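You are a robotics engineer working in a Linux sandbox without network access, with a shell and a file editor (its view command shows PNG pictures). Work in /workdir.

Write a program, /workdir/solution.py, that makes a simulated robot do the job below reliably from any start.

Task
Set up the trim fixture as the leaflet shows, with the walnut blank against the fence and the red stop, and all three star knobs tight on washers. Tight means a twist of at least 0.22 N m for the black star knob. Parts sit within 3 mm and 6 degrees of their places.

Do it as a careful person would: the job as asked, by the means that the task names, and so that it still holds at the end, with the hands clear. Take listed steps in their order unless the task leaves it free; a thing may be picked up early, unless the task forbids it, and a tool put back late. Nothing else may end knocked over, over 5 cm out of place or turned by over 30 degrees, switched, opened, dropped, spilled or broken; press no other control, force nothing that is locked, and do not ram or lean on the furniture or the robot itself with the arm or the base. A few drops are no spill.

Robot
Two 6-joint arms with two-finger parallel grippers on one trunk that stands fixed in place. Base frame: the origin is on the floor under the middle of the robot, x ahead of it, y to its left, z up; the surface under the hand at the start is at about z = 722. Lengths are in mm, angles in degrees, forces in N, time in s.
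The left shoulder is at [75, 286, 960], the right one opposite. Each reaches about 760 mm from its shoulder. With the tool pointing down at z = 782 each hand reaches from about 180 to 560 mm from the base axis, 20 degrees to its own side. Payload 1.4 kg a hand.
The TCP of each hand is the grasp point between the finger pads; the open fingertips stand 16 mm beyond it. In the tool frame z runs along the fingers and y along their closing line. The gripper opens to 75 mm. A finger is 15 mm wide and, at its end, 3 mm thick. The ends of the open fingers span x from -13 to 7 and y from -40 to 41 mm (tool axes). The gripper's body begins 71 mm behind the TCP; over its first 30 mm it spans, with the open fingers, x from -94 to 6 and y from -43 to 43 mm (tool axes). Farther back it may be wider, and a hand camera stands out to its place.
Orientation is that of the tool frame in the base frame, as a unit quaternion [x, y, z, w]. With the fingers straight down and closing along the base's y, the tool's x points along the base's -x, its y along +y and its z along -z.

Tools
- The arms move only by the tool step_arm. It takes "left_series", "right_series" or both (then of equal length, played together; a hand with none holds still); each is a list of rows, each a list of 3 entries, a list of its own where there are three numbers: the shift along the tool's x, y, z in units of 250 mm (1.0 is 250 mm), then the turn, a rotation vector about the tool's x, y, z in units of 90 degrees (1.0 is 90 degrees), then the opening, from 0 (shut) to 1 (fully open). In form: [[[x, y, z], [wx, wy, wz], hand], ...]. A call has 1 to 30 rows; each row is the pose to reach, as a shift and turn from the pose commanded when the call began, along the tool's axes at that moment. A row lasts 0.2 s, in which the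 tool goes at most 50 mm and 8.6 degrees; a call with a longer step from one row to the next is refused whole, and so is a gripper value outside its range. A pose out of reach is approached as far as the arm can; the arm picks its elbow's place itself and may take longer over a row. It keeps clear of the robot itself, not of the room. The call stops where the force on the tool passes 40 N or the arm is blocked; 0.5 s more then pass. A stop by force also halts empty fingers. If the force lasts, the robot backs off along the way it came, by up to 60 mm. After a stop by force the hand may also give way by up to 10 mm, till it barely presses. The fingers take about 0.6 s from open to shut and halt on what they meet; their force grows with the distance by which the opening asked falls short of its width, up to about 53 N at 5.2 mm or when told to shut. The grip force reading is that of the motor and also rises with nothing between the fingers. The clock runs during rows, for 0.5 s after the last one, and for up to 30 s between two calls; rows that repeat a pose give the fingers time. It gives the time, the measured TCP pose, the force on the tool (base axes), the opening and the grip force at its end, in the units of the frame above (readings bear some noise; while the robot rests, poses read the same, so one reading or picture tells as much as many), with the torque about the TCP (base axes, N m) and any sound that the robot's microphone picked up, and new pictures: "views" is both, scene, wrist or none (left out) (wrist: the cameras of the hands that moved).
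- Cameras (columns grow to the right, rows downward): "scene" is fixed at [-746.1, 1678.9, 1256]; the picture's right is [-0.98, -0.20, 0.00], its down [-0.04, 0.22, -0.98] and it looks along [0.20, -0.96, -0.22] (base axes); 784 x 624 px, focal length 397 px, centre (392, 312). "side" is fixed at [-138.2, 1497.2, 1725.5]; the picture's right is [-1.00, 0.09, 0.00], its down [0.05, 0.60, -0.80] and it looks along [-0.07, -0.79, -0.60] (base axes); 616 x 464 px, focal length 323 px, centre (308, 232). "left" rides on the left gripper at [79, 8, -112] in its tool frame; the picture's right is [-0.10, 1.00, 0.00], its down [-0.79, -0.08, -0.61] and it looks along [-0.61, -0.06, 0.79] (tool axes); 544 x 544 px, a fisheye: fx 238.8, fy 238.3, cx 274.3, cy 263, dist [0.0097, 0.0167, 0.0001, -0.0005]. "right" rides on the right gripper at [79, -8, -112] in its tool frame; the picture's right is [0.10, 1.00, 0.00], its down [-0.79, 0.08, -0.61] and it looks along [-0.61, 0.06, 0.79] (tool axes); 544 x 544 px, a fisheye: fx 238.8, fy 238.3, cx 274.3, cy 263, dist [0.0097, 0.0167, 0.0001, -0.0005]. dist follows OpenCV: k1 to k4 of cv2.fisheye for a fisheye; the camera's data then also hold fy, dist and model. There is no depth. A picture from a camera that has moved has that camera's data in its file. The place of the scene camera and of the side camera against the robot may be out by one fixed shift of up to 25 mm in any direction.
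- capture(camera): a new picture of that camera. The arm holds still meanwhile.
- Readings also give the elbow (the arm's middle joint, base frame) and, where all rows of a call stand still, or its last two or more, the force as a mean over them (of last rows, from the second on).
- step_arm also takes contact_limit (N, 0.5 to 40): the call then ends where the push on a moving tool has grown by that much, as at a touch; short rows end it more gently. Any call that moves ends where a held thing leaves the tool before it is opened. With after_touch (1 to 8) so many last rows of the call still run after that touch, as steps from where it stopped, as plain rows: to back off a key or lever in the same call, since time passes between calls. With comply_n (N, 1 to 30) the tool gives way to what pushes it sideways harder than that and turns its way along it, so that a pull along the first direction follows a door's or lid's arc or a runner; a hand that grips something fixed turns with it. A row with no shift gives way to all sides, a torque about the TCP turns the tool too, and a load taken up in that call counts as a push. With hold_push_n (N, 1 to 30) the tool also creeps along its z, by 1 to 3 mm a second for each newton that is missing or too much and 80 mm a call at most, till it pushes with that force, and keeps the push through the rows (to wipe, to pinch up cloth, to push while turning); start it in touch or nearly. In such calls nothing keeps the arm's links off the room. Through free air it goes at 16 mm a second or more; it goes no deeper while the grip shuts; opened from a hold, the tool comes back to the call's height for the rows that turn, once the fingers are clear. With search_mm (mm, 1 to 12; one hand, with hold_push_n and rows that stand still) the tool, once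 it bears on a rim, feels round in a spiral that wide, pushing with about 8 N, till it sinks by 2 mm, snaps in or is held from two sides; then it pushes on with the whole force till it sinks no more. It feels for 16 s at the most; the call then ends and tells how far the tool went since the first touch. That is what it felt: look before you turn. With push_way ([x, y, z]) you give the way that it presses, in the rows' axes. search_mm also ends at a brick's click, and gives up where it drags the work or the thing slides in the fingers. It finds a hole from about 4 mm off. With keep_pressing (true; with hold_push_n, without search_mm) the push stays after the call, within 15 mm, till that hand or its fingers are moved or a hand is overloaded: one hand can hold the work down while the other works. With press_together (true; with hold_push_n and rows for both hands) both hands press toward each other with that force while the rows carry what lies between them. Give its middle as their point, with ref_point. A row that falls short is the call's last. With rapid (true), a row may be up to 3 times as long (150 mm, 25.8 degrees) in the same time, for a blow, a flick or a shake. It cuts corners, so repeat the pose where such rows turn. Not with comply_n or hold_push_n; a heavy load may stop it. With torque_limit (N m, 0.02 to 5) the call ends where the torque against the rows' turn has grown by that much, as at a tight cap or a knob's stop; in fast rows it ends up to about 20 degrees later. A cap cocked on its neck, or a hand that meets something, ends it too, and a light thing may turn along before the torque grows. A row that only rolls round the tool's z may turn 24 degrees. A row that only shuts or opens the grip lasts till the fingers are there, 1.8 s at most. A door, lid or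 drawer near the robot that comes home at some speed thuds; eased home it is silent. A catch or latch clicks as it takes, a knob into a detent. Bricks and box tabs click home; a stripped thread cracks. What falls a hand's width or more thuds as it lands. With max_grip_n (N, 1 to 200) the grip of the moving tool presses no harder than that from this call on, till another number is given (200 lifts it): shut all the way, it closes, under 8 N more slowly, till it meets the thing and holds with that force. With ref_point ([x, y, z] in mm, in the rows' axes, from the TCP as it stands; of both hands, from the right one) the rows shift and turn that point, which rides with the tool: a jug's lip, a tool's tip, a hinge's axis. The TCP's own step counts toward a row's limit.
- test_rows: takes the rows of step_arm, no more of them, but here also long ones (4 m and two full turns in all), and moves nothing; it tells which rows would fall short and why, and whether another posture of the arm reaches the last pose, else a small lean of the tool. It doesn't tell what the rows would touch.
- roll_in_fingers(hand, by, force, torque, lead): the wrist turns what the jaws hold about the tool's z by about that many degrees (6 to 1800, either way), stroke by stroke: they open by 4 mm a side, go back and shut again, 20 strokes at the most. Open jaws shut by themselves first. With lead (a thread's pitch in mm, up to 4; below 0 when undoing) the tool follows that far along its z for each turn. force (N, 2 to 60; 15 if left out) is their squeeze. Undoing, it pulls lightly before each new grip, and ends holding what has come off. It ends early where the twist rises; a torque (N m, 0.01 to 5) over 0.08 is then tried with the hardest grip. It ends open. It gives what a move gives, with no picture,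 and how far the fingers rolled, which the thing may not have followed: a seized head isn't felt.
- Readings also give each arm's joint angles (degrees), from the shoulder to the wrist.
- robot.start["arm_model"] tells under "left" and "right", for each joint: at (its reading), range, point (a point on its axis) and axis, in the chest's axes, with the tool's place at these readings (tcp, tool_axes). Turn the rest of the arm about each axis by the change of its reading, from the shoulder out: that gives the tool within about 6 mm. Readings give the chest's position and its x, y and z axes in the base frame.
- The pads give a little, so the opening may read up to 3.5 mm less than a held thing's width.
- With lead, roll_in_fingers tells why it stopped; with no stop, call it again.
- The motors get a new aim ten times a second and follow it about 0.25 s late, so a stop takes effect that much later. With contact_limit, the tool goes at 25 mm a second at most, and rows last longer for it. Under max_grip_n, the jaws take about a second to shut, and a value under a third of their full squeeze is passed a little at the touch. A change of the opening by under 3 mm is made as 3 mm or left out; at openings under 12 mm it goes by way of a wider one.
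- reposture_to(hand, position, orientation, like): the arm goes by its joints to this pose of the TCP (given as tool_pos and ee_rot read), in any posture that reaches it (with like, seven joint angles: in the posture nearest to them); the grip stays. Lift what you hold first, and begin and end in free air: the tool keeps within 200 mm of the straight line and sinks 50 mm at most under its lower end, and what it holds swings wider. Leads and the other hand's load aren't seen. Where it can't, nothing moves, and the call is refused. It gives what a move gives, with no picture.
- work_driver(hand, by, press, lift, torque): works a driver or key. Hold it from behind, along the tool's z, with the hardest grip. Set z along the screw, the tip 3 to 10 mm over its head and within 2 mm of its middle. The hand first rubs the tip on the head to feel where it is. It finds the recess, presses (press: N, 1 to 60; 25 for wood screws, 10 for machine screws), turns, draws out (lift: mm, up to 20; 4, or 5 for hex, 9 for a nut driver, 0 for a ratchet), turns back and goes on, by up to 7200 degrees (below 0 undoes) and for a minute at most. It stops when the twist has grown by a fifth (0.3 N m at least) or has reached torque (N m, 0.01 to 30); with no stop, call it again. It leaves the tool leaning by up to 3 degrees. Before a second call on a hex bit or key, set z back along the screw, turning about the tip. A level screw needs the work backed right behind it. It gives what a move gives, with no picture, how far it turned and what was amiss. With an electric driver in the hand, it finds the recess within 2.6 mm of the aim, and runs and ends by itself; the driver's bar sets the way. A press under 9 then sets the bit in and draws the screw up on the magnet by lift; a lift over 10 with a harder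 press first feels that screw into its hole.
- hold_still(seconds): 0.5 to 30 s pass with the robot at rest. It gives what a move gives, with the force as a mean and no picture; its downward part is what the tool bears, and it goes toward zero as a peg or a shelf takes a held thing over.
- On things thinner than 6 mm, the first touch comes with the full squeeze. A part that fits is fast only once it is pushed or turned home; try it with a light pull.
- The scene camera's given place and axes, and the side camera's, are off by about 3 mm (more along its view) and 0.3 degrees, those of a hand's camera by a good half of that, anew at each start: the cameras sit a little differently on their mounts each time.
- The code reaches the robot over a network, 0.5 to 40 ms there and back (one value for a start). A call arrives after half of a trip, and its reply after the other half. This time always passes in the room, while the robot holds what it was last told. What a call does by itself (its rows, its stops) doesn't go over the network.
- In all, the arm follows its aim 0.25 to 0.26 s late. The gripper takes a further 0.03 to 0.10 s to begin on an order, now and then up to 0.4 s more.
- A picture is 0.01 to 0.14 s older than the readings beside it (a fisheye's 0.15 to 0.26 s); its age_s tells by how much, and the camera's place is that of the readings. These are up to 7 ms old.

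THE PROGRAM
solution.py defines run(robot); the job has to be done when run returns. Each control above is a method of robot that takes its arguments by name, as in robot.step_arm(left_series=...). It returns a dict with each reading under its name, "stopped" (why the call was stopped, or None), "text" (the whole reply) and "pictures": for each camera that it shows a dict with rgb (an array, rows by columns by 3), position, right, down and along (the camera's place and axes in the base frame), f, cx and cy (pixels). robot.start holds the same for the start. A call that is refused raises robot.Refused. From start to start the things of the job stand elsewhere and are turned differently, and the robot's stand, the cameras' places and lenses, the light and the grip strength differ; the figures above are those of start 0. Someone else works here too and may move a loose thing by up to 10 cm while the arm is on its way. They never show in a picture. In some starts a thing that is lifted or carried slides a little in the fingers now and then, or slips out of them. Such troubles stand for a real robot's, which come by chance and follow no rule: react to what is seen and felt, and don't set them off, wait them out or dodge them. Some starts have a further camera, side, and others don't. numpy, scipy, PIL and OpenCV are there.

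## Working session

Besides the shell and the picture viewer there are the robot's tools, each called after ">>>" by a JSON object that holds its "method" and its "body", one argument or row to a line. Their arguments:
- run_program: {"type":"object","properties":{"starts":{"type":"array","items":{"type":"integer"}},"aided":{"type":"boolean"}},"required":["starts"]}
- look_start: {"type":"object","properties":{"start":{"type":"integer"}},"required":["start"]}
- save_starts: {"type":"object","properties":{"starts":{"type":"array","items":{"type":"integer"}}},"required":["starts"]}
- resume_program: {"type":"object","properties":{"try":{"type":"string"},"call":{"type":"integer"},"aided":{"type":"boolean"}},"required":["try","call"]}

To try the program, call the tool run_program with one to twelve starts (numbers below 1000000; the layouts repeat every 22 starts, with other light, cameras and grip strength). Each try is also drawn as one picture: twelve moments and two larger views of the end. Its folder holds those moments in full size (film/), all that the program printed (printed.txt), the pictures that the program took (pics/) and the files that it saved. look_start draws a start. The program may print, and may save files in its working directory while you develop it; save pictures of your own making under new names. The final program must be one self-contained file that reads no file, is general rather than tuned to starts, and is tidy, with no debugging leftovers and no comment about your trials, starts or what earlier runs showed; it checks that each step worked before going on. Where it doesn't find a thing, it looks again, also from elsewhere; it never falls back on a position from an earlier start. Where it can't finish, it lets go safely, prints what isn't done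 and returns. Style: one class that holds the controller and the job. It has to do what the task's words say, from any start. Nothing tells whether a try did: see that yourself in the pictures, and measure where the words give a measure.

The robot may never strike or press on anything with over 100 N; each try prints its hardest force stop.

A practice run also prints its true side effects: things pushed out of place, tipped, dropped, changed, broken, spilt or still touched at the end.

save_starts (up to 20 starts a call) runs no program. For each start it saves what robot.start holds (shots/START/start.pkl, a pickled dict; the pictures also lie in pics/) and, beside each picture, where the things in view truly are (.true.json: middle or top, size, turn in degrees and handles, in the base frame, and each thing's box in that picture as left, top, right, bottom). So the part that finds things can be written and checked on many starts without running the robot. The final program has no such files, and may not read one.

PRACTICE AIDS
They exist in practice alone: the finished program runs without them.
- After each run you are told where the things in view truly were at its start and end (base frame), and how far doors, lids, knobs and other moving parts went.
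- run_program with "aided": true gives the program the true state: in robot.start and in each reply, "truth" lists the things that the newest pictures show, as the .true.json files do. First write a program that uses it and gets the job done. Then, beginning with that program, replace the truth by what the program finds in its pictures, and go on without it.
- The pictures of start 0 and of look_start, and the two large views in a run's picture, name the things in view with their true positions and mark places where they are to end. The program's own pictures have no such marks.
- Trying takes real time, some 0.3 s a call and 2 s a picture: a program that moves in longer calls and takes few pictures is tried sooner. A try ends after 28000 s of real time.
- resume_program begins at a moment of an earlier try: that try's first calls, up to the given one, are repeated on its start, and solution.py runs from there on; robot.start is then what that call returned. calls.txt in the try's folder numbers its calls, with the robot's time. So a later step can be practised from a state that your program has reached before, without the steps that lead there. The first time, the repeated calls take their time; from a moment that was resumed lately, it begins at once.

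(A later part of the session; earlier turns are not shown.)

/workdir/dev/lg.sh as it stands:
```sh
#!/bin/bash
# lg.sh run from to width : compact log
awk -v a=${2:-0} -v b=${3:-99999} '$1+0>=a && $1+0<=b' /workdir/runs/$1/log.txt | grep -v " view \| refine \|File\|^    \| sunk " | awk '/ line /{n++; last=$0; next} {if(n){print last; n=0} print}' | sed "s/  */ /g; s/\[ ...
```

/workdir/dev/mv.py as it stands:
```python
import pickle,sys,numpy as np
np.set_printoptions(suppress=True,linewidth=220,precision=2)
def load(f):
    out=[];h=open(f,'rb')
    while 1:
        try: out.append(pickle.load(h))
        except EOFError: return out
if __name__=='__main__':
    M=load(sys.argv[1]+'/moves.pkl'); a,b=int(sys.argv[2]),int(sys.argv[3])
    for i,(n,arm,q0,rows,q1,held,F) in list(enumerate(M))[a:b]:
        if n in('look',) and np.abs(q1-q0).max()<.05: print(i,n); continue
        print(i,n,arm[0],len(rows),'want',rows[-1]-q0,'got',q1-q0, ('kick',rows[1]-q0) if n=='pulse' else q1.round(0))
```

>>> {"method": "run_program", "body": {
  "starts": [278,271,300,305,286,287,288,289,295,297,298,306],
  "aided": true
}}

```text
start 278: the program ran to its end; ended at 2408 s after 1159 calls; force stops 0; side effects: none; picture: runs/025_start278/film.png
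truly, at the start (base frame, mm): brass dowel pin middle [460.0, -183.0, 759.0], turned -90.0 degrees; brass dowel pin middle [460.0, -227.0, 759.0], turned -90.0 degrees; beech fence bar middle [545.0, 345.0, 749.0], turned 0.0 degrees; red stop block middle [652.0, 124.0, 742.0], turned -71.0 degrees; walnut edging blank middle [545.0, 405.0, 744.0], turned 0.0 degrees; yellow featherboard middle [501.0, 533.0, 742.0], turned -105.0 degrees; thick steel washer middle [460.0, -122.0, 743.0], turned -90.0 degrees; thick steel washer middle [515.0, -122.0, 743.0], turned -90.0 degrees; thick steel washer middle [570.0, -122.0, 743.0], turned -90.0 degrees; black star knob middle [366.0, -54.0, 737.0], turned -138.0 degrees; black star knob middle [510.0, -195.0, 746.0], turned 57.0 degrees; black star knob middle [629.0, -239.0, 746.0], turned -25.0 degrees; studded fixture plate middle [510.0, 140.0, 759.0], turned -90.0 degrees; fixture parts board middle [545.0, 140.0, 735.0], turned -90.0 degrees
truly, at the end (base frame, mm): brass dowel pin middle [559.0, 241.0, 764.0], turned -34.0 degrees; brass dowel pin middle [557.0, 41.0, 764.0], turned -79.0 degrees; beech fence bar middle [558.0, 141.0, 766.0], turned 89.0 degrees; red stop block middle [506.0, 28.0, 759.0], turned -90.0 degrees; walnut edging blank middle [537.0, 163.0, 761.0], turned -91.0 degrees; yellow featherboard middle [500.0, 176.0, 759.0], turned -91.0 degrees; thick steel washer middle [486.0, 221.0, 768.0], turned -76.0 degrees; thick steel washer middle [485.0, 130.0, 768.0], turned -75.0 degrees; thick steel washer middle [493.0, 28.0, 768.0], turned -29.0 degrees; black star knob middle [486.0, 221.0, 782.0], turned -130.0 degrees; black star knob middle [485.0, 131.0, 782.0], turned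 139.0 degrees; black star knob middle [493.0, 29.0, 782.0], turned -33.0 degrees; studded fixture plate middle [510.0, 140.0, 759.0], turned -90.0 degrees
Trying again, since the fence could not be lined up.
Trying again, since the washer is no longer where it was.
The trim fixture is set up.

start 271: the program ran to its end; ended at 2108 s after 1028 calls; force stops 0; side effects: none; picture: runs/025_start271/film.png
truly, at the start (base frame, mm): brass dowel pin middle [460.0, -233.0, 759.0], turned -90.0 degrees; brass dowel pin middle [460.0, -277.0, 759.0], turned -90.0 degrees; beech fence bar middle [535.0, 302.0, 749.0], turned 177.0 degrees; red stop block middle [663.0, -144.0, 742.0], turned 56.0 degrees; walnut edging blank middle [545.0, 355.0, 744.0], turned 0.0 degrees; yellow featherboard middle [511.0, 474.0, 742.0], turned -36.0 degrees; thick steel washer middle [460.0, -172.0, 743.0], turned -90.0 degrees; thick steel washer middle [515.0, -172.0, 743.0], turned -90.0 degrees; thick steel washer middle [570.0, -172.0, 743.0], turned -90.0 degrees; black star knob middle [387.0, -112.0, 746.0], turned -99.0 degrees; black star knob middle [530.0, -245.0, 746.0], turned 0.0 degrees; black star knob middle [599.0, -272.0, 746.0], turned 127.0 degrees; studded fixture plate middle [510.0, 90.0, 759.0], turned -90.0 degrees; fixture parts board middle [545.0, 90.0, 735.0], turned -90.0 degrees
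truly, at the end (base frame, mm): brass dowel pin middle [557.0, 189.0, 764.0], turned -57.0 degrees; beech fence bar middle [557.0, 90.0, 766.0], turned 90.0 degrees; red stop block middle [506.0, -23.0, 759.0], turned -91.0 degrees; walnut edging blank middle [536.0, 109.0, 761.0], turned -90.0 degrees; yellow featherboard middle [500.0, 126.0, 759.0], turned -90.0 degrees; thick steel washer middle [486.0, 170.0, 768.0], turned -90.0 degrees; thick steel washer middle [485.0, 79.0, 768.0], turned -60.0 degrees; thick steel washer middle [493.0, -22.0, 768.0], turned -77.0 degrees; black star knob middle [486.0, 170.0, 782.0], turned -88.0 degrees; black star knob middle [486.0, 80.0, 782.0], turned 45.0 degrees; black star knob middle [493.0, -22.0, 782.0], turned 148.0 degrees
Trying again, since the pin is no longer where it was.
The trim fixture is set up.

start 300: the program ran to its end; ended at 2511 s after 1207 calls; force stops 0; side effects: none; picture: runs/025_start300/film.png
truly, at the start (base frame, mm): brass dowel pin middle [460.0, -183.0, 759.0], turned -90.0 degrees; brass dowel pin middle [460.0, -227.0, 759.0], turned -90.0 degrees; beech fence bar middle [545.0, 345.0, 749.0], turned 0.0 degrees; red stop block middle [652.0, 124.0, 742.0], turned -71.0 degrees; walnut edging blank middle [545.0, 405.0, 744.0], turned 0.0 degrees; yellow featherboard middle [501.0, 533.0, 742.0], turned -105.0 degrees; thick steel washer middle [460.0, -122.0, 743.0], turned -90.0 degrees; thick steel washer middle [515.0, -122.0, 743.0], turned -90.0 degrees; thick steel washer middle [570.0, -122.0, 743.0], turned -90.0 degrees; black star knob middle [366.0, -54.0, 737.0], turned -138.0 degrees; black star knob middle [510.0, -195.0, 746.0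], turned 57.0 degrees; black star knob middle [629.0, -239.0, 746.0], turned -25.0 degrees
truly, at the end (base frame, mm): brass dowel pin middle [557.0, 41.0, 764.0], turned -79.0 degrees; beech fence bar middle [557.0, 141.0, 766.0], turned 90.0 degrees; red stop block middle [506.0, 29.0, 759.0], turned 90.0 degrees; walnut edging blank middle [536.0, 161.0, 761.0], turned -90.0 degrees; yellow featherboard middle [501.0, 176.0, 759.0], turned -90.0 degrees; thick steel washer middle [486.0, 221.0, 768.0], turned -76.0 degrees; thick steel washer middle [485.0, 130.0, 768.0], turned -75.0 degrees; thick steel washer middle [493.0, 29.0, 768.0], turned -63.0 degrees; black star knob middle [493.0, 29.0, 782.0], turned 149.0 degrees; black star knob middle [486.0, 221.0, 782.0], turned 169.0 degrees; black star knob middle [486.0, 131.0, 782.0], turned -29.0 degrees; studded fixture plate middle [510.0, 141.0, 759.0], turned -90.0 degrees
Trying again, since the fence is no longer where it was.
Trying again, since the fence could not be lined up.
Trying again, since the left arm was stopped: stopped in row 8 (left hand): the held thing left the tool; the commanded pose is now the measured one.
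Trying again, since the left arm was stopped: stopped in row 9 (left hand): the held thing left the tool; the commanded pose is now the measured one.
The trim fixture is set up.

start 305: the program ran to its end; ended at 2066 s after 990 calls; force stops 0; side effects: none; picture: runs/025_start305/film.png
truly, at the start (base frame, mm): brass dowel pin middle [460.0, -133.0, 759.0], turned -90.0 degrees; brass dowel pin middle [460.0, -177.0, 759.0], turned -90.0 degrees; beech fence bar middle [542.0, 380.0, 749.0], turned 2.0 degrees; red stop block middle [663.0, 129.0, 742.0], turned -36.0 degrees; walnut edging blank middle [545.0, 455.0, 744.0], turned 0.0 degrees; yellow featherboard middle [578.0, 599.0, 740.0], turned 172.0 degrees; thick steel washer middle [460.0, -72.0, 743.0], turned -90.0 degrees; thick steel washer middle [515.0, -72.0, 743.0], turned -90.0 degrees; thick steel washer middle [570.0, -72.0, 743.0], turned -90.0 degrees; black star knob middle [421.0, -7.0, 746.0], turned -12.0 degrees; black star knob middle [551.0, -170.0, 746.0], turned 61.0 degrees; black star knob middle [638.0, -104.0, 746.0], turned -25.0 degrees; studded fixture plate middle [510.0, 190.0, 759.0], turned -90.0 degrees
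truly, at the end (base frame, mm): brass dowel pin middle [559.0, 91.0, 764.0], turned -58.0 degrees; beech fence bar middle [559.0, 191.0, 766.0], turned -90.0 degrees; red stop block middle [507.0, 78.0, 759.0], turned -90.0 degrees; walnut edging blank middle [537.0, 210.0, 761.0], turned -90.0 degrees; yellow featherboard middle [501.0, 225.0, 759.0], turned -90.0 degrees; thick steel washer middle [486.0, 270.0, 768.0], turned -61.0 degrees; black star knob middle [486.0, 270.0, 782.0], turned 5.0 degrees; black star knob middle [494.0, 78.0, 782.0], turned 106.0 degrees; black star knob middle [486.0, 180.0, 782.0], turned 44.0 degrees; studded fixture plate middle [510.0, 190.0, 759.0], turned -90.0 degrees; fixture parts board middle [545.0, 190.0, 735.0], turned -90.0 degrees
The trim fixture is set up.

start 286: the program ran to its end; ended at 2129 s after 1025 calls; force stops 0; side effects: none; picture: runs/025_start286/film.png
truly, at the start (base frame, mm): brass dowel pin middle [460.0, -183.0, 759.0], turned -90.0 degrees; brass dowel pin middle [460.0, -227.0, 759.0], turned -90.0 degrees; beech fence bar middle [545.0, 345.0, 749.0], turned 0.0 degrees; red stop block middle [631.0, -106.0, 742.0], turned -156.0 degrees; walnut edging blank middle [600.0, 418.0, 744.0], turned -178.0 degrees; yellow featherboard middle [592.0, 501.0, 742.0], turned -158.0 degrees; thick steel washer middle [460.0, -122.0, 743.0], turned -90.0 degrees; thick steel washer middle [515.0, -122.0, 743.0], turned -90.0 degrees; thick steel washer middle [570.0, -122.0, 743.0], turned -90.0 degrees; black star knob middle [443.0, -48.0, 746.0], turned -74.0 degrees; black star knob middle [530.0, -195.0, 746.0], turned 0.0 degrees; black star knob middle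 [558.0, -314.0, 734.0], turned -119.0 degrees; studded fixture plate middle [510.0, 140.0, 759.0], turned -90.0 degrees; fixture parts board middle [545.0, 140.0, 735.0], turned -90.0 degrees
truly, at the end (base frame, mm): brass dowel pin middle [557.0, 40.0, 764.0], turned -78.0 degrees; beech fence bar middle [557.0, 140.0, 766.0], turned -90.0 degrees; red stop block middle [506.0, 28.0, 759.0], turned -90.0 degrees; walnut edging blank middle [536.0, 160.0, 761.0], turned 90.0 degrees; yellow featherboard middle [499.0, 174.0, 759.0], turned -90.0 degrees; thick steel washer middle [485.0, 220.0, 768.0], turned -76.0 degrees; thick steel washer middle [485.0, 130.0, 768.0], turned -75.0 degrees; thick steel washer middle [492.0, 28.0, 768.0], turned -75.0 degrees; black star knob middle [486.0, 220.0, 782.0], turned -71.0 degrees; black star knob middle [485.0, 130.0, 782.0], turned 83.0 degrees; black star knob middle [493.0, 28.0, 782.0], turned -146.0 degrees; studded fixture plate middle [509.0, 140.0, 759.0], turned -90.0 degrees
The trim fixture is set up.

start 287: the program ran to its end; ended at 2222 s after 1086 calls; force stops 0; side effects: none; picture: runs/025_start287/film.png
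truly, at the start (base frame, mm): brass dowel pin middle [460.0, -183.0, 759.0], turned -90.0 degrees; brass dowel pin middle [460.0, -227.0, 759.0], turned -90.0 degrees; beech fence bar middle [545.0, 345.0, 749.0], turned 0.0 degrees; red stop block middle [654.0, 36.0, 742.0], turned -144.0 degrees; walnut edging blank middle [545.0, 405.0, 744.0], turned 0.0 degrees; yellow featherboard middle [584.0, 504.0, 742.0], turned -165.0 degrees; thick steel washer middle [460.0, -122.0, 743.0], turned -90.0 degrees; thick steel washer middle [515.0, -122.0, 743.0], turned -90.0 degrees; thick steel washer middle [570.0, -122.0, 743.0], turned -90.0 degrees; black star knob middle [412.0, -77.0, 746.0], turned -177.0 degrees; black star knob middle [579.0, -179.0, 746.0], turned 58.0 degrees; black star knob middle [644.0, -277.0, 737.0], turned 152.0 degrees; studded fixture plate middle [510.0, 140.0, 759.0], turned -90.0 degrees; fixture parts board middle [545.0, 140.0, 735.0], turned -90.0 degrees
truly, at the end (base frame, mm): brass dowel pin middle [558.0, 240.0, 764.0], turned -57.0 degrees; brass dowel pin middle [557.0, 40.0, 764.0], turned -79.0 degrees; beech fence bar middle [557.0, 141.0, 766.0], turned -90.0 degrees; red stop block middle [506.0, 28.0, 759.0], turned -90.0 degrees; walnut edging blank middle [536.0, 160.0, 761.0], turned -90.0 degrees; yellow featherboard middle [500.0, 174.0, 759.0], turned -91.0 degrees; thick steel washer middle [485.0, 220.0, 768.0], turned -76.0 degrees; thick steel washer middle [485.0, 131.0, 768.0], turned -91.0 degrees; thick steel washer middle [493.0, 28.0, 768.0], turned -76.0 degrees; black star knob middle [486.0, 220.0, 782.0], turned -131.0 degrees; black star knob middle [486.0, 130.0, 782.0], turned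 150.0 degrees; black star knob middle [493.0, 28.0, 782.0], turned -105.0 degrees; studded fixture plate middle [510.0, 140.0, 759.0], turned -90.0 degrees; fixture parts board middle [545.0, 140.0, 735.0], turned -90.0 degrees
The trim fixture is set up.

start 288: the program ran to its end; ended at 2318 s after 1081 calls; force stops 1, the hardest at 40 N; side effects: none; picture: runs/025_start288/film.png
truly, at the start (base frame, mm): brass dowel pin middle [460.0, -183.0, 759.0], turned -90.0 degrees; brass dowel pin middle [460.0, -227.0, 759.0], turned -90.0 degrees; beech fence bar middle [545.0, 345.0, 749.0], turned 0.0 degrees; red stop block middle [687.0, 90.0, 742.0], turned 179.0 degrees; walnut edging blank middle [545.0, 405.0, 744.0], turned 0.0 degrees; yellow featherboard middle [572.0, 527.0, 742.0], turned -136.0 degrees; thick steel washer middle [460.0, -122.0, 743.0], turned -90.0 degrees; thick steel washer middle [515.0, -122.0, 743.0], turned -90.0 degrees; thick steel washer middle [570.0, -122.0, 743.0], turned -90.0 degrees; black star knob middle [367.0, -89.0, 739.0], turned 119.0 degrees; black star knob middle [539.0, -278.0, 737.0], turned -157.0 degrees; black star knob middle [636.0, -159.0, 746.0], turned 132.0 degrees; studded fixture plate middle [510.0, 140.0, 759.0], turned -90.0 degrees; fixture parts board middle [545.0, 140.0, 735.0], turned -90.0 degrees
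truly, at the end (base frame, mm): brass dowel pin middle [558.0, 240.0, 764.0], turned -46.0 degrees; brass dowel pin middle [557.0, 40.0, 764.0], turned -76.0 degrees; beech fence bar middle [557.0, 140.0, 766.0], turned -90.0 degrees; red stop block middle [507.0, 29.0, 759.0], turned 90.0 degrees; walnut edging blank middle [536.0, 161.0, 761.0], turned -90.0 degrees; yellow featherboard middle [500.0, 175.0, 759.0], turned -90.0 degrees; thick steel washer middle [486.0, 221.0, 768.0], turned -76.0 degrees; thick steel washer middle [485.0, 130.0, 768.0], turned -63.0 degrees; thick steel washer middle [493.0, 28.0, 768.0], turned -78.0 degrees; black star knob middle [486.0, 220.0, 782.0], turned 165.0 degrees; black star knob middle [493.0, 28.0, 782.0], turned 148.0 degrees; black star knob middle [486.0, 130.0, 782.0], turned -158.0 degrees; studded fixture plate middle [510.0, 140.0, 759.0], turned -90.0 degrees; fixture parts board middle [545.0, 140.0, 735.0], turned -90.0 degrees
Trying again, since the left arm was stopped: stopped in row 20 (left hand): the force on the tool passed its limit at 40 N (the readings are from after the stop); the commanded pose is now the measured one.
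Trying again, since the left arm was stopped: stopped in row 8 (left hand): the held thing left the tool; the commanded pose is now the measured one.
The trim fixture is set up.

start 289: the program ran to its end; ended at 2386 s after 1162 calls; force stops 0; side effects: none; picture: runs/025_start289/film.png
truly, at the start (base frame, mm): brass dowel pin middle [460.0, -183.0, 759.0], turned -90.0 degrees; brass dowel pin middle [460.0, -227.0, 759.0], turned -90.0 degrees; beech fence bar middle [545.0, 345.0, 749.0], turned 0.0 degrees; red stop block middle [658.0, 142.0, 742.0], turned 87.0 degrees; walnut edging blank middle [590.0, 398.0, 744.0], turned -3.0 degrees; yellow featherboard middle [626.0, 514.0, 742.0], turned -107.0 degrees; thick steel washer middle [460.0, -122.0, 743.0], turned -90.0 degrees; thick steel washer middle [515.0, -122.0, 743.0], turned -90.0 degrees; thick steel washer middle [570.0, -122.0, 743.0], turned -90.0 degrees; black star knob middle [370.0, -90.0, 737.0], turned 34.0 degrees; black star knob middle [579.0, -271.0, 735.0], turned 163.0 degrees; black star knob middle [605.0, -195.0, 746.0], turned 0.0 degrees; studded fixture plate middle [510.0, 140.0, 759.0], turned -90.0 degrees; fixture parts board middle [545.0, 140.0, 735.0], turned -90.0 degrees
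truly, at the end (base frame, mm): brass dowel pin middle [558.0, 240.0, 764.0], turned -47.0 degrees; brass dowel pin middle [557.0, 40.0, 764.0], turned -79.0 degrees; beech fence bar middle [557.0, 141.0, 766.0], turned -90.0 degrees; red stop block middle [506.0, 29.0, 759.0], turned -90.0 degrees; walnut edging blank middle [536.0, 161.0, 761.0], turned -90.0 degrees; yellow featherboard middle [500.0, 175.0, 759.0], turned -90.0 degrees; thick steel washer middle [487.0, 221.0, 768.0], turned -74.0 degrees; thick steel washer middle [485.0, 130.0, 768.0], turned -62.0 degrees; thick steel washer middle [494.0, 28.0, 768.0], turned -78.0 degrees; black star knob middle [494.0, 28.0, 782.0], turned -31.0 degrees; black star knob middle [486.0, 130.0, 782.0], turned -89.0 degrees; black star knob middle [486.0, 220.0, 782.0], turned 105.0 degrees; studded fixture plate middle [510.0, 140.0, 759.0], turned -90.0 degrees
Trying again, since the knob would not go on.
The trim fixture is set up.

start 295: the program ran to its end; ended at 2032 s after 879 calls; force stops 2, the hardest at 40 N; side effects: none; picture: runs/025_start295/film.png
truly, at the start (base frame, mm): brass dowel pin middle [460.0, -133.0, 759.0], turned -90.0 degrees; brass dowel pin middle [460.0, -177.0, 759.0], turned -90.0 degrees; beech fence bar middle [545.0, 395.0, 749.0], turned 0.0 degrees; red stop block middle [678.0, -9.0, 742.0], turned -16.0 degrees; walnut edging blank middle [545.0, 455.0, 744.0], turned 0.0 degrees; yellow featherboard middle [640.0, 524.0, 742.0], turned -176.0 degrees; thick steel washer middle [460.0, -72.0, 743.0], turned -90.0 degrees; thick steel washer middle [515.0, -72.0, 743.0], turned -90.0 degrees; thick steel washer middle [570.0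, -72.0, 743.0], turned -90.0 degrees; black star knob middle [394.0, -44.0, 746.0], turned -88.0 degrees; black star knob middle [551.0, -204.0, 746.0], turned -44.0 degrees; black star knob middle [638.0, -88.0, 746.0], turned -24.0 degrees; studded fixture plate middle [510.0, 190.0, 759.0], turned -90.0 degrees; fixture parts board middle [545.0, 190.0, 735.0], turned -90.0 degrees
truly, at the end (base frame, mm): brass dowel pin middle [558.0, 290.0, 764.0], turned -45.0 degrees; beech fence bar middle [558.0, 190.0, 766.0], turned -90.0 degrees; red stop block middle [308.0, 155.0, 744.0], turned -96.0 degrees; walnut edging blank middle [493.0, 462.0, 744.0], turned 0.0 degrees; yellow featherboard middle [640.0, 524.0, 742.0], turned -176.0 degrees; thick steel washer middle [460.0, -72.0, 743.0], turned -90.0 degrees; thick steel washer middle [515.0, -72.0, 743.0], turned -90.0 degrees; thick steel washer middle [570.0, -72.0, 743.0], turned -90.0 degrees; black star knob middle [394.0, -44.0, 746.0], turned -88.0 degrees; black star knob middle [551.0, -204.0, 746.0], turned -44.0 degrees; black star knob middle [638.0, -88.0, 746.0], turned -24.0 degrees; studded fixture plate middle [510.0, 190.0, 759.0], turned -90.0 degrees; fixture parts board middle [545.0, 190.0, 735.0], turned -90.0 degrees
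Trying again, since neither hand can take the stop.
Trying again, since neither hand can take the stop.
Trying again, since the right arm was stopped: stopped in row 25 (right hand): the force on the tool passed its limit at 40 N (the readings are from after the stop); the commanded pose is now the measured one.
Trying again, since the right arm was stopped: stopped in row 25 (right hand): the force on the tool passed its limit at 40 N (the readings are from after the stop); the commanded pose is now the measured one.
Trying again, since the jaws missed the stop.
Trying again, since the jaws missed the stop.
Trying again, since no loose stop is to be seen.
Trying again, since no loose stop is to be seen.
Trying again, since no loose stop is to be seen.
Trying again, since no loose stop is to be seen.
Trying again, since no loose stop is to be seen.
Gave up, since it went wrong too often. Not done: stop, blank, featherboard, washer, washer, washer, knob, knob, knob.

start 297: the program ran to its end; ended at 2331 s after 1133 calls; force stops 0; side effects: none; picture: runs/025_start297/film.png
truly, at the start (base frame, mm): brass dowel pin middle [460.0, -183.0, 759.0], turned -90.0 degrees; brass dowel pin middle [460.0, -227.0, 759.0], turned -90.0 degrees; beech fence bar middle [545.0, 345.0, 749.0], turned 0.0 degrees; red stop block middle [680.0, 122.0, 742.0], turned -169.0 degrees; walnut edging blank middle [632.0, 408.0, 744.0], turned 176.0 degrees; yellow featherboard middle [544.0, 529.0, 742.0], turned -111.0 degrees; thick steel washer middle [460.0, -122.0, 743.0], turned -90.0 degrees; thick steel washer middle [515.0, -122.0, 743.0], turned -90.0 degrees; thick steel washer middle [570.0, -122.0, 743.0], turned -90.0 degrees; black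 star knob middle [418.0, -62.0, 746.0], turned -100.0 degrees; black star knob middle [556.0, -272.0, 735.0], turned -62.0 degrees; black star knob middle [625.0, -275.0, 737.0], turned -6.0 degrees; studded fixture plate middle [510.0, 140.0, 759.0], turned -90.0 degrees; fixture parts board middle [545.0, 140.0, 735.0], turned -90.0 degrees
truly, at the end (base frame, mm): brass dowel pin middle [558.0, 240.0, 764.0], turned -57.0 degrees; brass dowel pin middle [557.0, 40.0, 764.0], turned -75.0 degrees; beech fence bar middle [558.0, 140.0, 766.0], turned -90.0 degrees; red stop block middle [506.0, 28.0, 759.0], turned -90.0 degrees; walnut edging blank middle [536.0, 160.0, 761.0], turned 90.0 degrees; yellow featherboard middle [500.0, 175.0, 759.0], turned -90.0 degrees; thick steel washer middle [485.0, 220.0, 768.0], turned -76.0 degrees; thick steel washer middle [486.0, 131.0, 768.0], turned -62.0 degrees; thick steel washer middle [493.0, 29.0, 768.0], turned -76.0 degrees; black star knob middle [486.0, 221.0, 782.0], turned -74.0 degrees; black star knob middle [486.0, 131.0, 782.0], turned 89.0 degrees; black star knob middle [493.0, 28.0, 782.0], turned 76.0 degrees; studded fixture plate middle [510.0, 140.0, 759.0], turned -90.0 degrees; fixture parts board middle [545.0, 140.0, 735.0], turned -90.0 degrees
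Trying again, since the right arm was stopped: stopped in row 9 (right hand): the held thing left the tool; the commanded pose is now the measured one.
The trim fixture is set up.

start 298: the program ran to its end; ended at 2124 s after 1044 calls; force stops 0; side effects: none; picture: runs/025_start298/film.png
truly, at the start (base frame, mm): brass dowel pin middle [460.0, -183.0, 759.0], turned -90.0 degrees; brass dowel pin middle [460.0, -227.0, 759.0], turned -90.0 degrees; beech fence bar middle [545.0, 345.0, 749.0], turned 0.0 degrees; red stop block middle [644.0, -69.0, 742.0], turned -8.0 degrees; walnut edging blank middle [610.0, 393.0, 744.0], turned -178.0 degrees; yellow featherboard middle [492.0, 544.0, 741.0], turned 99.0 degrees; thick steel washer middle [460.0, -122.0, 743.0], turned -90.0 degrees; thick steel washer middle [515.0, -122.0, 743.0], turned -90.0 degrees; thick steel washer middle [570.0, -122.0, 743.0], turned -90.0 degrees; black star knob middle [470.0, -65.0, 746.0], turned 0.0 degrees; black star knob middle [516.0, -247.0, 746.0], turned -72.0 degrees; black star knob middle [566.0, -190.0, 746.0], turned -4.0 degrees; studded fixture plate middle [510.0, 140.0, 759.0], turned -90.0 degrees; fixture parts board middle [545.0, 140.0, 735.0], turned -90.0 degrees
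truly, at the end (base frame, mm): brass dowel pin middle [557.0, 240.0, 764.0], turned -45.0 degrees; brass dowel pin middle [557.0, 40.0, 764.0], turned -74.0 degrees; beech fence bar middle [557.0, 140.0, 766.0], turned -90.0 degrees; red stop block middle [506.0, 28.0, 759.0], turned -90.0 degrees; walnut edging blank middle [536.0, 160.0, 761.0], turned -90.0 degrees; yellow featherboard middle [499.0, 175.0, 759.0], turned -90.0 degrees; thick steel washer middle [485.0, 221.0, 768.0], turned -61.0 degrees; thick steel washer middle [485.0, 130.0, 768.0], turned -75.0 degrees; thick steel washer middle [493.0, 28.0, 768.0], turned -62.0 degrees; black star knob middle [485.0, 220.0, 782.0], turned 47.0 degrees; black star knob middle [493.0, 28.0, 782.0], turned -31.0 degrees; black star knob middle [485.0, 130.0, 782.0], turned 92.0 degrees; studded fixture plate middle [509.0, 140.0, 759.0], turned -90.0 degrees; fixture parts board middle [545.0, 140.0, 735.0], turned -90.0 degrees
Trying again, since the featherboard is no longer where it was.
The trim fixture is set up.

start 306: the program ran to its end; ended at 1989 s after 1090 calls; force stops 0; side effects: none; picture: runs/025_start306/film.png
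truly, at the start (base frame, mm): brass dowel pin middle [460.0, -183.0, 759.0], turned -90.0 degrees; brass dowel pin middle [460.0, -227.0, 759.0], turned -90.0 degrees; beech fence bar middle [545.0, 345.0, 749.0], turned 0.0 degrees; red stop block middle [637.0, -48.0, 742.0], turned 52.0 degrees; walnut edging blank middle [502.0, 387.0, 744.0], turned 176.0 degrees; yellow featherboard middle [547.0, 548.0, 741.0], turned -59.0 degrees; thick steel washer middle [460.0, -122.0, 743.0], turned -90.0 degrees; thick steel washer middle [515.0, -122.0, 743.0], turned -90.0 degrees; thick steel washer middle [570.0, -122.0, 743.0], turned -90.0 degrees; black star knob middle [394.0, -99.0, 746.0], turned 33.0 degrees; black star knob middle [536.0, -282.0, 739.0], turned 141.0 degrees; black star knob middle [578.0, -195.0, 746.0], turned 68.0 degrees; studded fixture plate middle [510.0, 140.0, 759.0], turned -90.0 degrees; fixture parts board middle [545.0, 140.0, 735.0], turned -90.0 degrees
truly, at the end (base frame, mm): beech fence bar middle [557.0, 140.0, 766.0], turned -90.0 degrees; red stop block middle [507.0, 28.0, 759.0], turned -90.0 degrees; walnut edging blank middle [536.0, 162.0, 761.0], turned 90.0 degrees; yellow featherboard middle [500.0, 176.0, 759.0], turned -90.0 degrees; thick steel washer middle [486.0, 220.0, 768.0], turned -75.0 degrees; thick steel washer middle [522.0, -129.0, 745.0], turned -176.0 degrees; thick steel washer middle [485.0, 130.0, 768.0], turned -63.0 degrees; black star knob middle [394.0, -99.0, 746.0], turned 33.0 degrees; black star knob middle [536.0, -282.0, 739.0], turned 141.0 degrees; black star knob middle [578.0, -195.0, 746.0], turned 68.0 degrees; studded fixture plate middle [510.0, 140.0, 759.0],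 turned -90.0 degrees; fixture parts board middle [545.0, 140.0, 735.0], turned -90.0 degrees
Trying again, since the stop is no longer where it was.
Trying again, since the pin could not be lined up.
Trying again, since the jaws missed the washer.
Trying again, since the jaws missed the washer.
Trying again, since no loose washer is to be seen.
Trying again, since no loose washer is to be seen.
Trying again, since no loose washer is to be seen.
Trying again, since no loose washer is to be seen.
Trying again, since no loose washer is to be seen.
Trying again, since no loose washer is to be seen.
Gave up, since it went wrong too often. Not done: washer, knob, knob, knob.
```

```bash
cd /workdir; dev/lg.sh 025_start295 0 420 170 | grep -v "fetch stop.*\[\]$" | head -120
```

```text
28 survey [('fe', (0.54)), ('st', (0.6)), ('fe', (0.49)), ('bl', (0.62)), ('kn', (0.48)), ('kn', (0.46)), ('kn', (0.38)), ('pi', (0.34)), ('pi', (0.31)), ('wa', (0.64)), 
36 fetch stop [133.8 -198.6 25. ] [((0.61), [133.1, -199.5, 20.1])]
36 PLAN stop
36 DRAG right 3.3 [126.1 -225.2 43.5] [21.1 -225.2 43.5] [0.7 0.3 -0.6]
38 hover stop 0.67
38 hover-truth [133.7 -199.3 19.9] ([133, -199, 20], -16, 0)
42 pressed [-20.7 -0.8 -16.1 -1.1 4.6 1.3] [1.1 1.4 7.2]
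48 fetch stop [28.7 -199.3 25. ] [((0.66), [134.2, -199.3, 19.8])]
48 PLAN stop
48 DRAG right 3.31 [127.6 -225.1 43.1] [22.6 -225.1 43.1] [0.7 0.3 -0.6]
50 hover stop 0.65
50 hover-truth [134.6 -197.6 19.7] ([133, -199, 20], -15, 0)
53 pressed [-20.4 -0.1 -15.7 -1.3 4.5 1.2] [1.7 1. 7. ]
59 fetch stop [29.6 -197.6 25. ] [((0.65), [134.6, -199.4, 19.9])]
59 PLAN stop
59 DRAG right 2.56 [128.2 -225.3 43.2] [23.2 -225.3 43.2] [0.7 0.3 -0.6]
61 hover stop 0.66
61 hover-truth [135.1 -197.4 19.7] ([134, -199, 20], -15, 0)
65 pressed [-21.6 -0.9 -15.8 -1.1 4.6 1.2] [2.1 1.3 7.5]
71 fetch stop [30.1 -197.4 25. ] [((0.64), [135, -199.4, 19.8])]
71 PLAN stop
71 DRAG right 2.57 [128.7 -225.3 43.2] [23.7 -225.3 43.2] [0.7 0.3 -0.6]
73 hover stop 0.66
73 hover-truth [135.4 -197.5 19.7] ([134, -199, 20], -15, 0)
77 pressed [-21.3 -0.1 -15.5 -1.2 4.5 1. ] [2.9 1. 7.1]
83 fetch stop [30.4 -197.5 25. ] [((0.58), [135.7, -199.4, 20.1])]
83 PLAN stop
83 MISHAP neither hand can take the stop
92 fetch stop [135.7 -199.4 25. ] [((0.61), [135.5, -199.4, 20.1])]
92 PLAN stop
92 DRAG right 2.61 [129.6 -225.4 43.5] [24.6 -225.4 43.5] [0.7 0.3 -0.6]
94 hover stop 0.66
94 hover-truth [136. -199.4 19.9] ([135, -199, 20], -13, 0)
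99 pressed [-21.3 0.3 -15.5 -1.3 4.6 1.4] [2.8 0.4 7.1]
105 fetch stop [31. -199.4 25. ] [((0.65), [136.1, -199.3, 19.8])]
105 PLAN stop
105 DRAG right 2.65 [130.6 -225.4 43.2] [25.6 -225.4 43.2] [0.7 0.3 -0.6]
107 hover stop 0.66
107 hover-truth [136.6 -197.4 19.7] ([135, -199, 20], -13, 0)
111 pressed [-20.6 0.3 -15.6 -1. 4.4 1.3] [2. 1.7 8.2]
117 fetch stop [31.6 -197.4 25. ] [((0.59), [136.5, -199.4, 20.1])]
117 PLAN stop
117 DRAG right 2.66 [131.1 -225.5 43.5] [26.1 -225.5 43.5] [0.7 0.3 -0.6]
119 hover stop 0.65
119 hover-truth [136.8 -199.1 19.9] ([136, -199, 20], -13, 0)
123 pressed [-21.1 -0.2 -15.6 -1.4 4.7 1.4] [2.6 1.5 7.3]
129 fetch stop [31.8 -199.1 25. ] [((0.59), [136.9, -199.5, 20.1])]
129 PLAN stop
129 DRAG right 2.68 [131.7 -225.6 43.5] [26.7 -225.6 43.5] [0.7 0.3 -0.6]
131 hover stop 0.65
131 hover-truth [137.1 -199.4 20. ] ([136, -199, 20], -12, 0)
134 pressed [-20.8 0.2 -15.9 -1.4 4.7 1.1] [2.8 1. 6. ]
140 fetch stop [32.1 -199.4 25. ] [((0.6), [137.7, -199.5, 20.1])]
140 PLAN stop
140 MISHAP neither hand can take the stop
149 fetch stop [137.7 -199.5 25. ] [((0.6), [137.7, -199.5, 20])]
149 PLAN stop
149 DRAG right 2.73 [132.7 -225.7 43.4] [27.7 -225.7 43.4] [0.7 0.3 -0.6]
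151 hover stop 0.66
151 hover-truth [138. -199.4 19.9] ([137, -199, 20], -11, 0)
154 pressed [-20.3 0.6 -16. -1.2 4.5 1.1] [3. 0.5 7.6]
160 fetch stop [33. -199.4 25. ] [((0.6), [137.7, -199.5, 20.1])]
160 PLAN stop
160 DRAG right 2.73 [132.8 -225.7 43.5] [27.8 -225.7 43.5] [0.7 0.3 -0.6]
162 hover stop 0.66
162 hover-truth [137.9 -199.3 20. ] ([137, -199, 20], -11, 0)
166 pressed [-19.8 0.8 -15.6 -1.1 4.6 1. ] [2. 0.9 7.2]
172 fetch stop [32.9 -199.3 25. ] [((0.62), [138, -199.5, 20.1])]
172 PLAN stop
172 DRAG right 2.75 [133.3 -225.8 43.5] [28.3 -225.8 43.5] [0.7 0.3 -0.6]
174 hover stop 0.65
174 hover-truth [138.2 -199.4 20. ] ([137, -199, 20], -11, 0)
178 MISHAP the right arm was stopped: stopped in row 25 (right hand): the force on the tool passed its limit at 40 N (the readings are from after the stop); the commanded
188 fetch stop [138.2 -199.4 25. ] [((0.58), [137.9, -199.5, 20.1])]
188 PLAN stop
188 DRAG right 2.75 [133.1 -225.7 43.5] [28.1 -225.7 43.5] [0.7 0.3 -0.6]
190 hover stop 0.64
190 hover-truth [138.3 -199.4 20. ] ([137, -199, 20], -11, 0)
193 pressed [-21.3 0.8 -16.2 -1.3 4.5 1. ] [2.6 0.7 6.8]
199 fetch stop [33.3 -199.4 25. ] [((0.6), [138.1, -199.4, 20.1])]
199 PLAN stop
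199 DRAG right 2.75 [133.4 -225.7 43.5] [28.4 -225.7 43.5] [0.7 0.3 -0.6]
201 hover stop 0.64
201 hover-truth [138.4 -199.3 20. ] ([137, -199, 20], -11, 0)
204 pressed [-20.2 0.1 -16.1 -1.2 4.6 1.1] [2.2 1.1 7. ]
210 fetch stop [33.4 -199.3 25. ] [((0.61), [138.3, -199.4, 20.1])]
210 PLAN stop
210 DRAG right 2.76 [133.5 -225.6 43.5] [28.5 -225.6 43.5] [0.7 0.3 -0.6]
212 hover stop 0.64
212 hover-truth [138.5 -199.4 20. ] ([138, -199, 20], -11, 0)
215 pressed [-20.5 0. -16.1 -1.3 4.6 1. ] [2. 1.1 7.5]
221 fetch stop [33.5 -199.4 25. ] [((0.61), [138.4, -199.4, 20.1])]
221 PLAN stop
221 DRAG right 2.77 [133.7 -225.6 43.5] [28.7 -225.6 43.5] [0.7 0.3 -0.6]
223 hover stop 0.65
223 hover-truth [138.6 -199.3 20. ] ([138, -199, 20], -11, 0)
228 MISHAP the right arm was stopped: stopped in row 25 (right hand): the force on the tool passed its limit at 40 N (the readings are from after the stop); the commanded
238 fetch stop [138.6 -199.3 25. ] [((0.6), [138.5, -199.4, 20.1])]
238 PLAN stop
238 DRAG right 2.77 [133.7 -225.6 43.5] [28.7 -225.6 43.5] [0.7 0.3 -0.6]
240 hover stop 0.67
240 hover-truth [138.8 -199.1 20. ] ([138, -199, 20], -11, 0)
244 pressed [-21.7 -1. -16.2 -1.3 4.7 1.4] [2.6 1.1 6.3]
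250 fetch stop [33.8 -199.1 25. ] [((0.61), [139.1, -199.4, 20.1])]
250 PLAN stop
250 DRAG right 4.89 [128. -201.4 44. ] [23. -201.4 44. ] [0.6 0.5 -0.6]
252 hover stop 0.58
252 hover-truth [138.8 -198.9 20.1] ([138, -199, 20], -10, 0)
256 pressed [-5. 1. -2.8 0. 1.2 0.4] [4.9 1. 6.9]
262 fetch stop [33.8 -198.9 25. ] [((0.61), [34.3, -199.7, 20.3])]
262 PLAN stop right 11.03 2.52 37
264 hover stop 0.61
264 hover-truth [34.6 -199.2 20.4] ([34, -199, 20], -10, 0)
268 gripped 43.3 [-0.9 -0.2 -0.9 -0.3 0.6 0.1]
275 put [0.2 1.4 2.2 0.5 -0.4 -0.3] [0.6 -0.5 0.5]
277 == CKPT 0 t=774 real=1617 cpu=196
287 fetch pin [48.9 304.9 25. ] []
291 fetch pin [90. 220. 12.] []
295 fetch pin [90. 440. 12.] []
299 fetch pin [-80. 220. 12.] []
```

```bash
cd /workdir; dev/lg.sh 025_start295 277 620 170 | grep -v "fetch stop.*\[\]$" | head -90; cd dev; sed -i 's/02\[12\]\*/02[1245]*/; s/out\[:3\]/out[:4]/' t35.py; python3 t35.py
```

```text
277 == CKPT 0 t=774 real=1617 cpu=196
287 fetch pin [48.9 304.9 25. ] []
291 fetch pin [90. 220. 12.] []
295 fetch pin [90. 440. 12.] []
299 fetch pin [-80. 220. 12.] []
303 fetch pin [-80. 440. 12.] []
307 fetch pin [90. 0. 12.] []
311 fetch pin [-270. 220. 12.] []
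315 fetch pin [-80. 0. 12.] []
319 fetch pin [-270. 440. 12.] []
323 fetch pin [-270. 0. 12.] []
328 fetch pin [90. -220. 12.] []
332 fetch pin [-80. -220. 12.] [((0.38), [-86, -322.5, 36.8])]
332 PLAN pin left 7.21 1.2 1
335 hover pin 0.32
335 hover-truth [-85.7 -322.7 36.8] ([-85, -323, 37], -90, 0)
340 gripped 8.6 [0.6 -0.7 -0.2 0.1 -0. 0. ]
342 lean 0.0 0
354 line 2 [-0.1 -0.4 0. -0. 0.2 1.5] 4.58
357 entered [-0.4 0.4 -11.4 0.1 0.3 0. ] [-0.1 -0.3 0.1]
360 SEAT pin 0.52 [-0. 0.3 -0.9 -0. -0.1 0. ]
360 seat-truth 1 [12.7 100.4 41.1] ([13, 100, 42], -45, 0)
360 == CKPT 1 t=940 real=1846 cpu=206
369 fetch pin [-85. -365.8 25. ] [((0.37), [-86, -367.2, 36.8])]
369 PLAN pin left 11.23 1.55 1
372 hover pin 0.41
372 hover-truth [-85.4 -367. 36.8] ([-85, -367, 37], -90, 0)
375 gripped 8.4 [-0.7 0.8 -0.3 0.2 0.7 -0.2]
377 lean 0.0 0
389 line 2 [-0.1 -0.1 0. 0.1 0.2 0.1] 4.78
392 entered [-0.1 0.2 -11.4 0.1 0.1 -0.1] [1.7 0.6 -0.5]
395 SEAT pin 0.47 [0.1 0.1 -0.3 -0.1 0. 0. ]
395 seat-truth 1 [12.8 -100. 41.7] ([13, -100, 42], -75, 0)
395 == CKPT 2 t=1003 real=1937 cpu=208
403 fetch fence [0.1 205.5 25. ] [((0.54), [-0.4, 205.2, 27.3])]
403 PLAN fence left 7.89 0.58 1
405 hover fence 0.46
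405 hover-truth [-0.6 205.4 26.9] ([0, 205, 27], 0, 0)
410 gripped 29.6 [0.4 0.6 0. -0.4 -0.2 0.1]
412 lean 0.0 2
426 line 2 [-0.3 -0.2 0. -0.1 0.4 -0.1] 5.04
431 entered [0.1 0.3 -36.8 0. 0.2 0. ] [0.2 0.5 -1.2]
434 SEAT fence 0.65 [0.2 0.3 -0. -0.3 0.4 0. ]
434 seat-truth 1 [12.9 0.8 43.9] ([13, 0, 44], -90, 0)
434 == CKPT 3 t=1072 real=2044 cpu=217
442 fetch stop [-209.8 -8.6 25. ] [((0.66), [-208.3, -9, 8])]
442 PLAN stop left 4.3 0.87 1
444 hover stop 0.68
444 hover-truth [-209. -8.5 8.4] ([-209, -9, 8], -30, 0)
450 gripped 15.3 [0.1 -0.2 -0.7 -0. 0.1 0.1]
450 MISHAP the jaws missed the stop
464 fetch stop [-270. 0. 12.] [((0.27), [-197.6, -13.4, 7.3])]
464 PLAN stop left 11.45 4.12 36
466 hover stop 0.14
466 hover-truth [-196.8 -15.1 7.4] ([-209, -8, 22], -80, 90)
472 gripped 0.0 [0. -0.4 0.4 0.1 -0.1 -0. ]
472 MISHAP the jaws missed the stop
550 MISHAP no loose stop is to be seen
021_start220 blank lean 15 ytilt 0 want 105 got 3
021_start220 blank lean 1 ytilt 1 want 55 got 9
021_start220 blank lean 1 ytilt 1 want 60 got 61
021_start220 blank lean 4 ytilt 1 want 45 got 45
021_start221 blank lean 18 ytilt -1 want 40 got 7
021_start221 blank lean 2 ytilt 2 want 45 got 7
021_start221 blank lean 12 ytilt 1 want 50 got 43
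021_start221 blank lean 3 ytilt 0 want 75 got 69
021_start222 stop lean 44 ytilt -1 want 105 got 75
021_start222 stop lean 41 ytilt -1 want 85 got 117
021_start224 stop lean 44 ytilt -0 want 80 got 82
021_start224 featherboard lean 34 ytilt 0 want 105 got 90
021_start229 stop lean 52 ytilt -5 want 105 got 96
021_start229 pin lean 3 ytilt -2 want 25 got 11
021_start232 stop lean 43 ytilt -1 want 105 got 102
021_start237 stop lean 53 ytilt -1 want 105 got 12
021_start240 stop lean 42 ytilt -1 want 105 got 103
021_start240 blank lean 2 ytilt 2 want 55 got 52
021_start240 featherboard lean 27 ytilt -1 want 105 got 102
021_start240 featherboard lean 2 ytilt -1 want 105 got 105
022_start244 stop lean 45 ytilt 19 want 105 got 104
022_start244 fence lean 14 ytilt -0 want 95 got 48
022_start247 featherboard lean 33 ytilt -2 want 105 got 100
022_start250 stop lean 46 ytilt -19 want 100 got 97
022_start251 stop lean 52 ytilt -3 want 105 got 102
022_start253 stop lean 47 ytilt 0 want 95 got 95
022_start254 stop lean 43 ytilt -0 want 105 got 104
022_start256 stop lean 34 ytilt -14 want 80 got 82
022_start256 fence lean 9 ytilt -0 want 75 got 21
022_start256 fence lean 9 ytilt 0 want 75 got 19
022_start256 fence lean 14 ytilt 0 want 45 got 33
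022_start259 stop lean 53 ytilt -26 want 105 got -1
022_start259 stop lean 53 ytilt -26 want 105 got -0
022_start259 stop lean 53 ytilt -26 want 105 got -0
022_start259 stop lean 52 ytilt -25 want 105 got -1
022_start260 knob lean 29 ytilt 0 want 105 got 14
024_start269 featherboard lean 33 ytilt -2 want 105 got 98
024_start269 knob lean 3 ytilt -2 want 105 got 2
024_start271 stop lean 36 ytilt 6 want 105 got 107
024_start274 stop lean 50 ytilt 1 want 100 got -1
024_start274 stop lean 50 ytilt 2 want 100 got -3
024_start283 featherboard lean 38 ytilt 2 want 105 got 47
024_start283 featherboard lean 27 ytilt 1 want 105 got 106
024_start285 stop lean 48 ytilt -1 want 105 got 101
025_start271 stop lean 37 ytilt 6 want 105 got 109
025_start288 stop lean 49 ytilt -1 want 105 got -0
025_start288 stop lean 50 ytilt -1 want 105 got -2
025_start288 stop lean 54 ytilt 23 want 105 got 102
025_start295 stop lean 53 ytilt -3 want 105 got -0
025_start295 stop lean 53 ytilt -3 want 105 got 0
025_start295 stop lean 53 ytilt -3 want 105 got 0
025_start295 stop lean 53 ytilt -3 want 105 got -0
025_start297 stop lean 46 ytilt 1 want 95 got 95
025_start298 stop lean 43 ytilt 0 want 105 got 106
025_start300 fence lean 14 ytilt 0 want 105 got 53
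025_start305 stop lean 40 ytilt 1 want 105 got 104
025_start306 stop lean 37 ytilt -0 want 105 got 106
025_start306 featherboard lean 27 ytilt -1 want 105 got 94
```

```bash
cd /workdir; awk '$1>=434 && $1<=472' runs/025_start295/log.txt | grep -v "refine" | cut -c1-150; cd dev; export OMP_NUM_THREADS=1 OPENBLAS_NUM_THREADS=1; n=$(awk '$1>=440 && $1<=466 && $2=="view"{print $3}' ../runs/025_start295/log.txt | tr '\n' ' '); echo $n; python3 lv.py 025_start295 $n size=200 at=-209,-9,12 px=300 ov=1 cols=4; cat mv.py | head -30
```

```text
434   view 122 l 200/269 [ 0.4  0.1  0.3  0.1  0.  -0. ]
434 SEAT fence 0.65 [ 0.2  0.3 -0.  -0.3  0.4  0. ]
434    seat-truth 1 [12.9  0.8 43.9] ('TRUE', [13.0, 0.0, 44.0], -90.0, 0, {})
434 == CKPT 3 t=1072 real=2044 cpu=217
440   view 123 l 96/282 [ 1.5  1.2 -2.1 -0.4  0.1  0.2]
442   view 124 l 240/441 [-0.4  0.2  0.2  0.1  0.  -0.2]
442 fetch stop [-209.8   -8.6   25. ] [(np.float64(0.66), [-208.3, -9.0, 8.0])]
442 PLAN stop left 4.3 0.87 1
444   view 125 l 112/192 [-1.   0.5  1.3 -0.1 -0.2  0.1]
444 hover stop 0.68
444    hover-truth [-209.    -8.5    8.4] ('TRUE', [-209.0, -9.0, 8.0], -30.0, 0, {})
450 gripped 15.3 [ 0.1 -0.2 -0.7 -0.   0.1  0.1]
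450 MISHAP the jaws missed the stop
458   view 126 l 127/262 [-0.3 -0.7  1.1  0.3 -0.   0.2]
460   view 127 l 268/468 [ 0.1  0.2 -0.2 -0.1  0.1 -0.3]
460 fetch stop [-209.    -8.5   25. ] []
462   view 128 l 114/258 [-0.9  0.2  0.9  0.1 -0.1  0.3]
464   view 129 l 206/331 [ 0.5  0.3 -0.3 -0.1  0.1 -0.1]
464 fetch stop [-270.    0.   12.] [(np.float64(0.27), [-197.6, -13.4, 7.3])]
464 PLAN stop left 11.45 4.12 36
466   view 130 l 123/230 [ 0.3 -1.2  0.4 -0.  -0.   0.1]
466 hover stop 0.14
466    hover-truth [-196.8  -15.1    7.4] ('TRUE', [-209.0, -8.0, 22.0], -80.0, 90, {})
472 gripped 0.0 [ 0.  -0.4  0.4  0.1 -0.1 -0. ]
472 MISHAP the jaws missed the stop
123 124 125 126 127 128 129 130
import pickle,sys,numpy as np
np.set_printoptions(suppress=True,linewidth=220,precision=2)
def load(f):
    out=[];h=open(f,'rb')
    while 1:
        try: out.append(pickle.load(h))
        except EOFError: return out
if __name__=='__main__':
    M=load(sys.argv[1]+'/moves.pkl'); a,b=int(sys.argv[2]),int(sys.argv[3])
    for i,(n,arm,q0,rows,q1,held,F) in list(enumerate(M))[a:b]:
        if n in('look',) and np.abs(q1-q0).max()<.05: print(i,n); continue
        print(i,n,arm[0],len(rows),'want',rows[-1]-q0,'got',q1-q0, ('kick',rows[1]-q0) if n=='pulse' else q1.round(0))
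```

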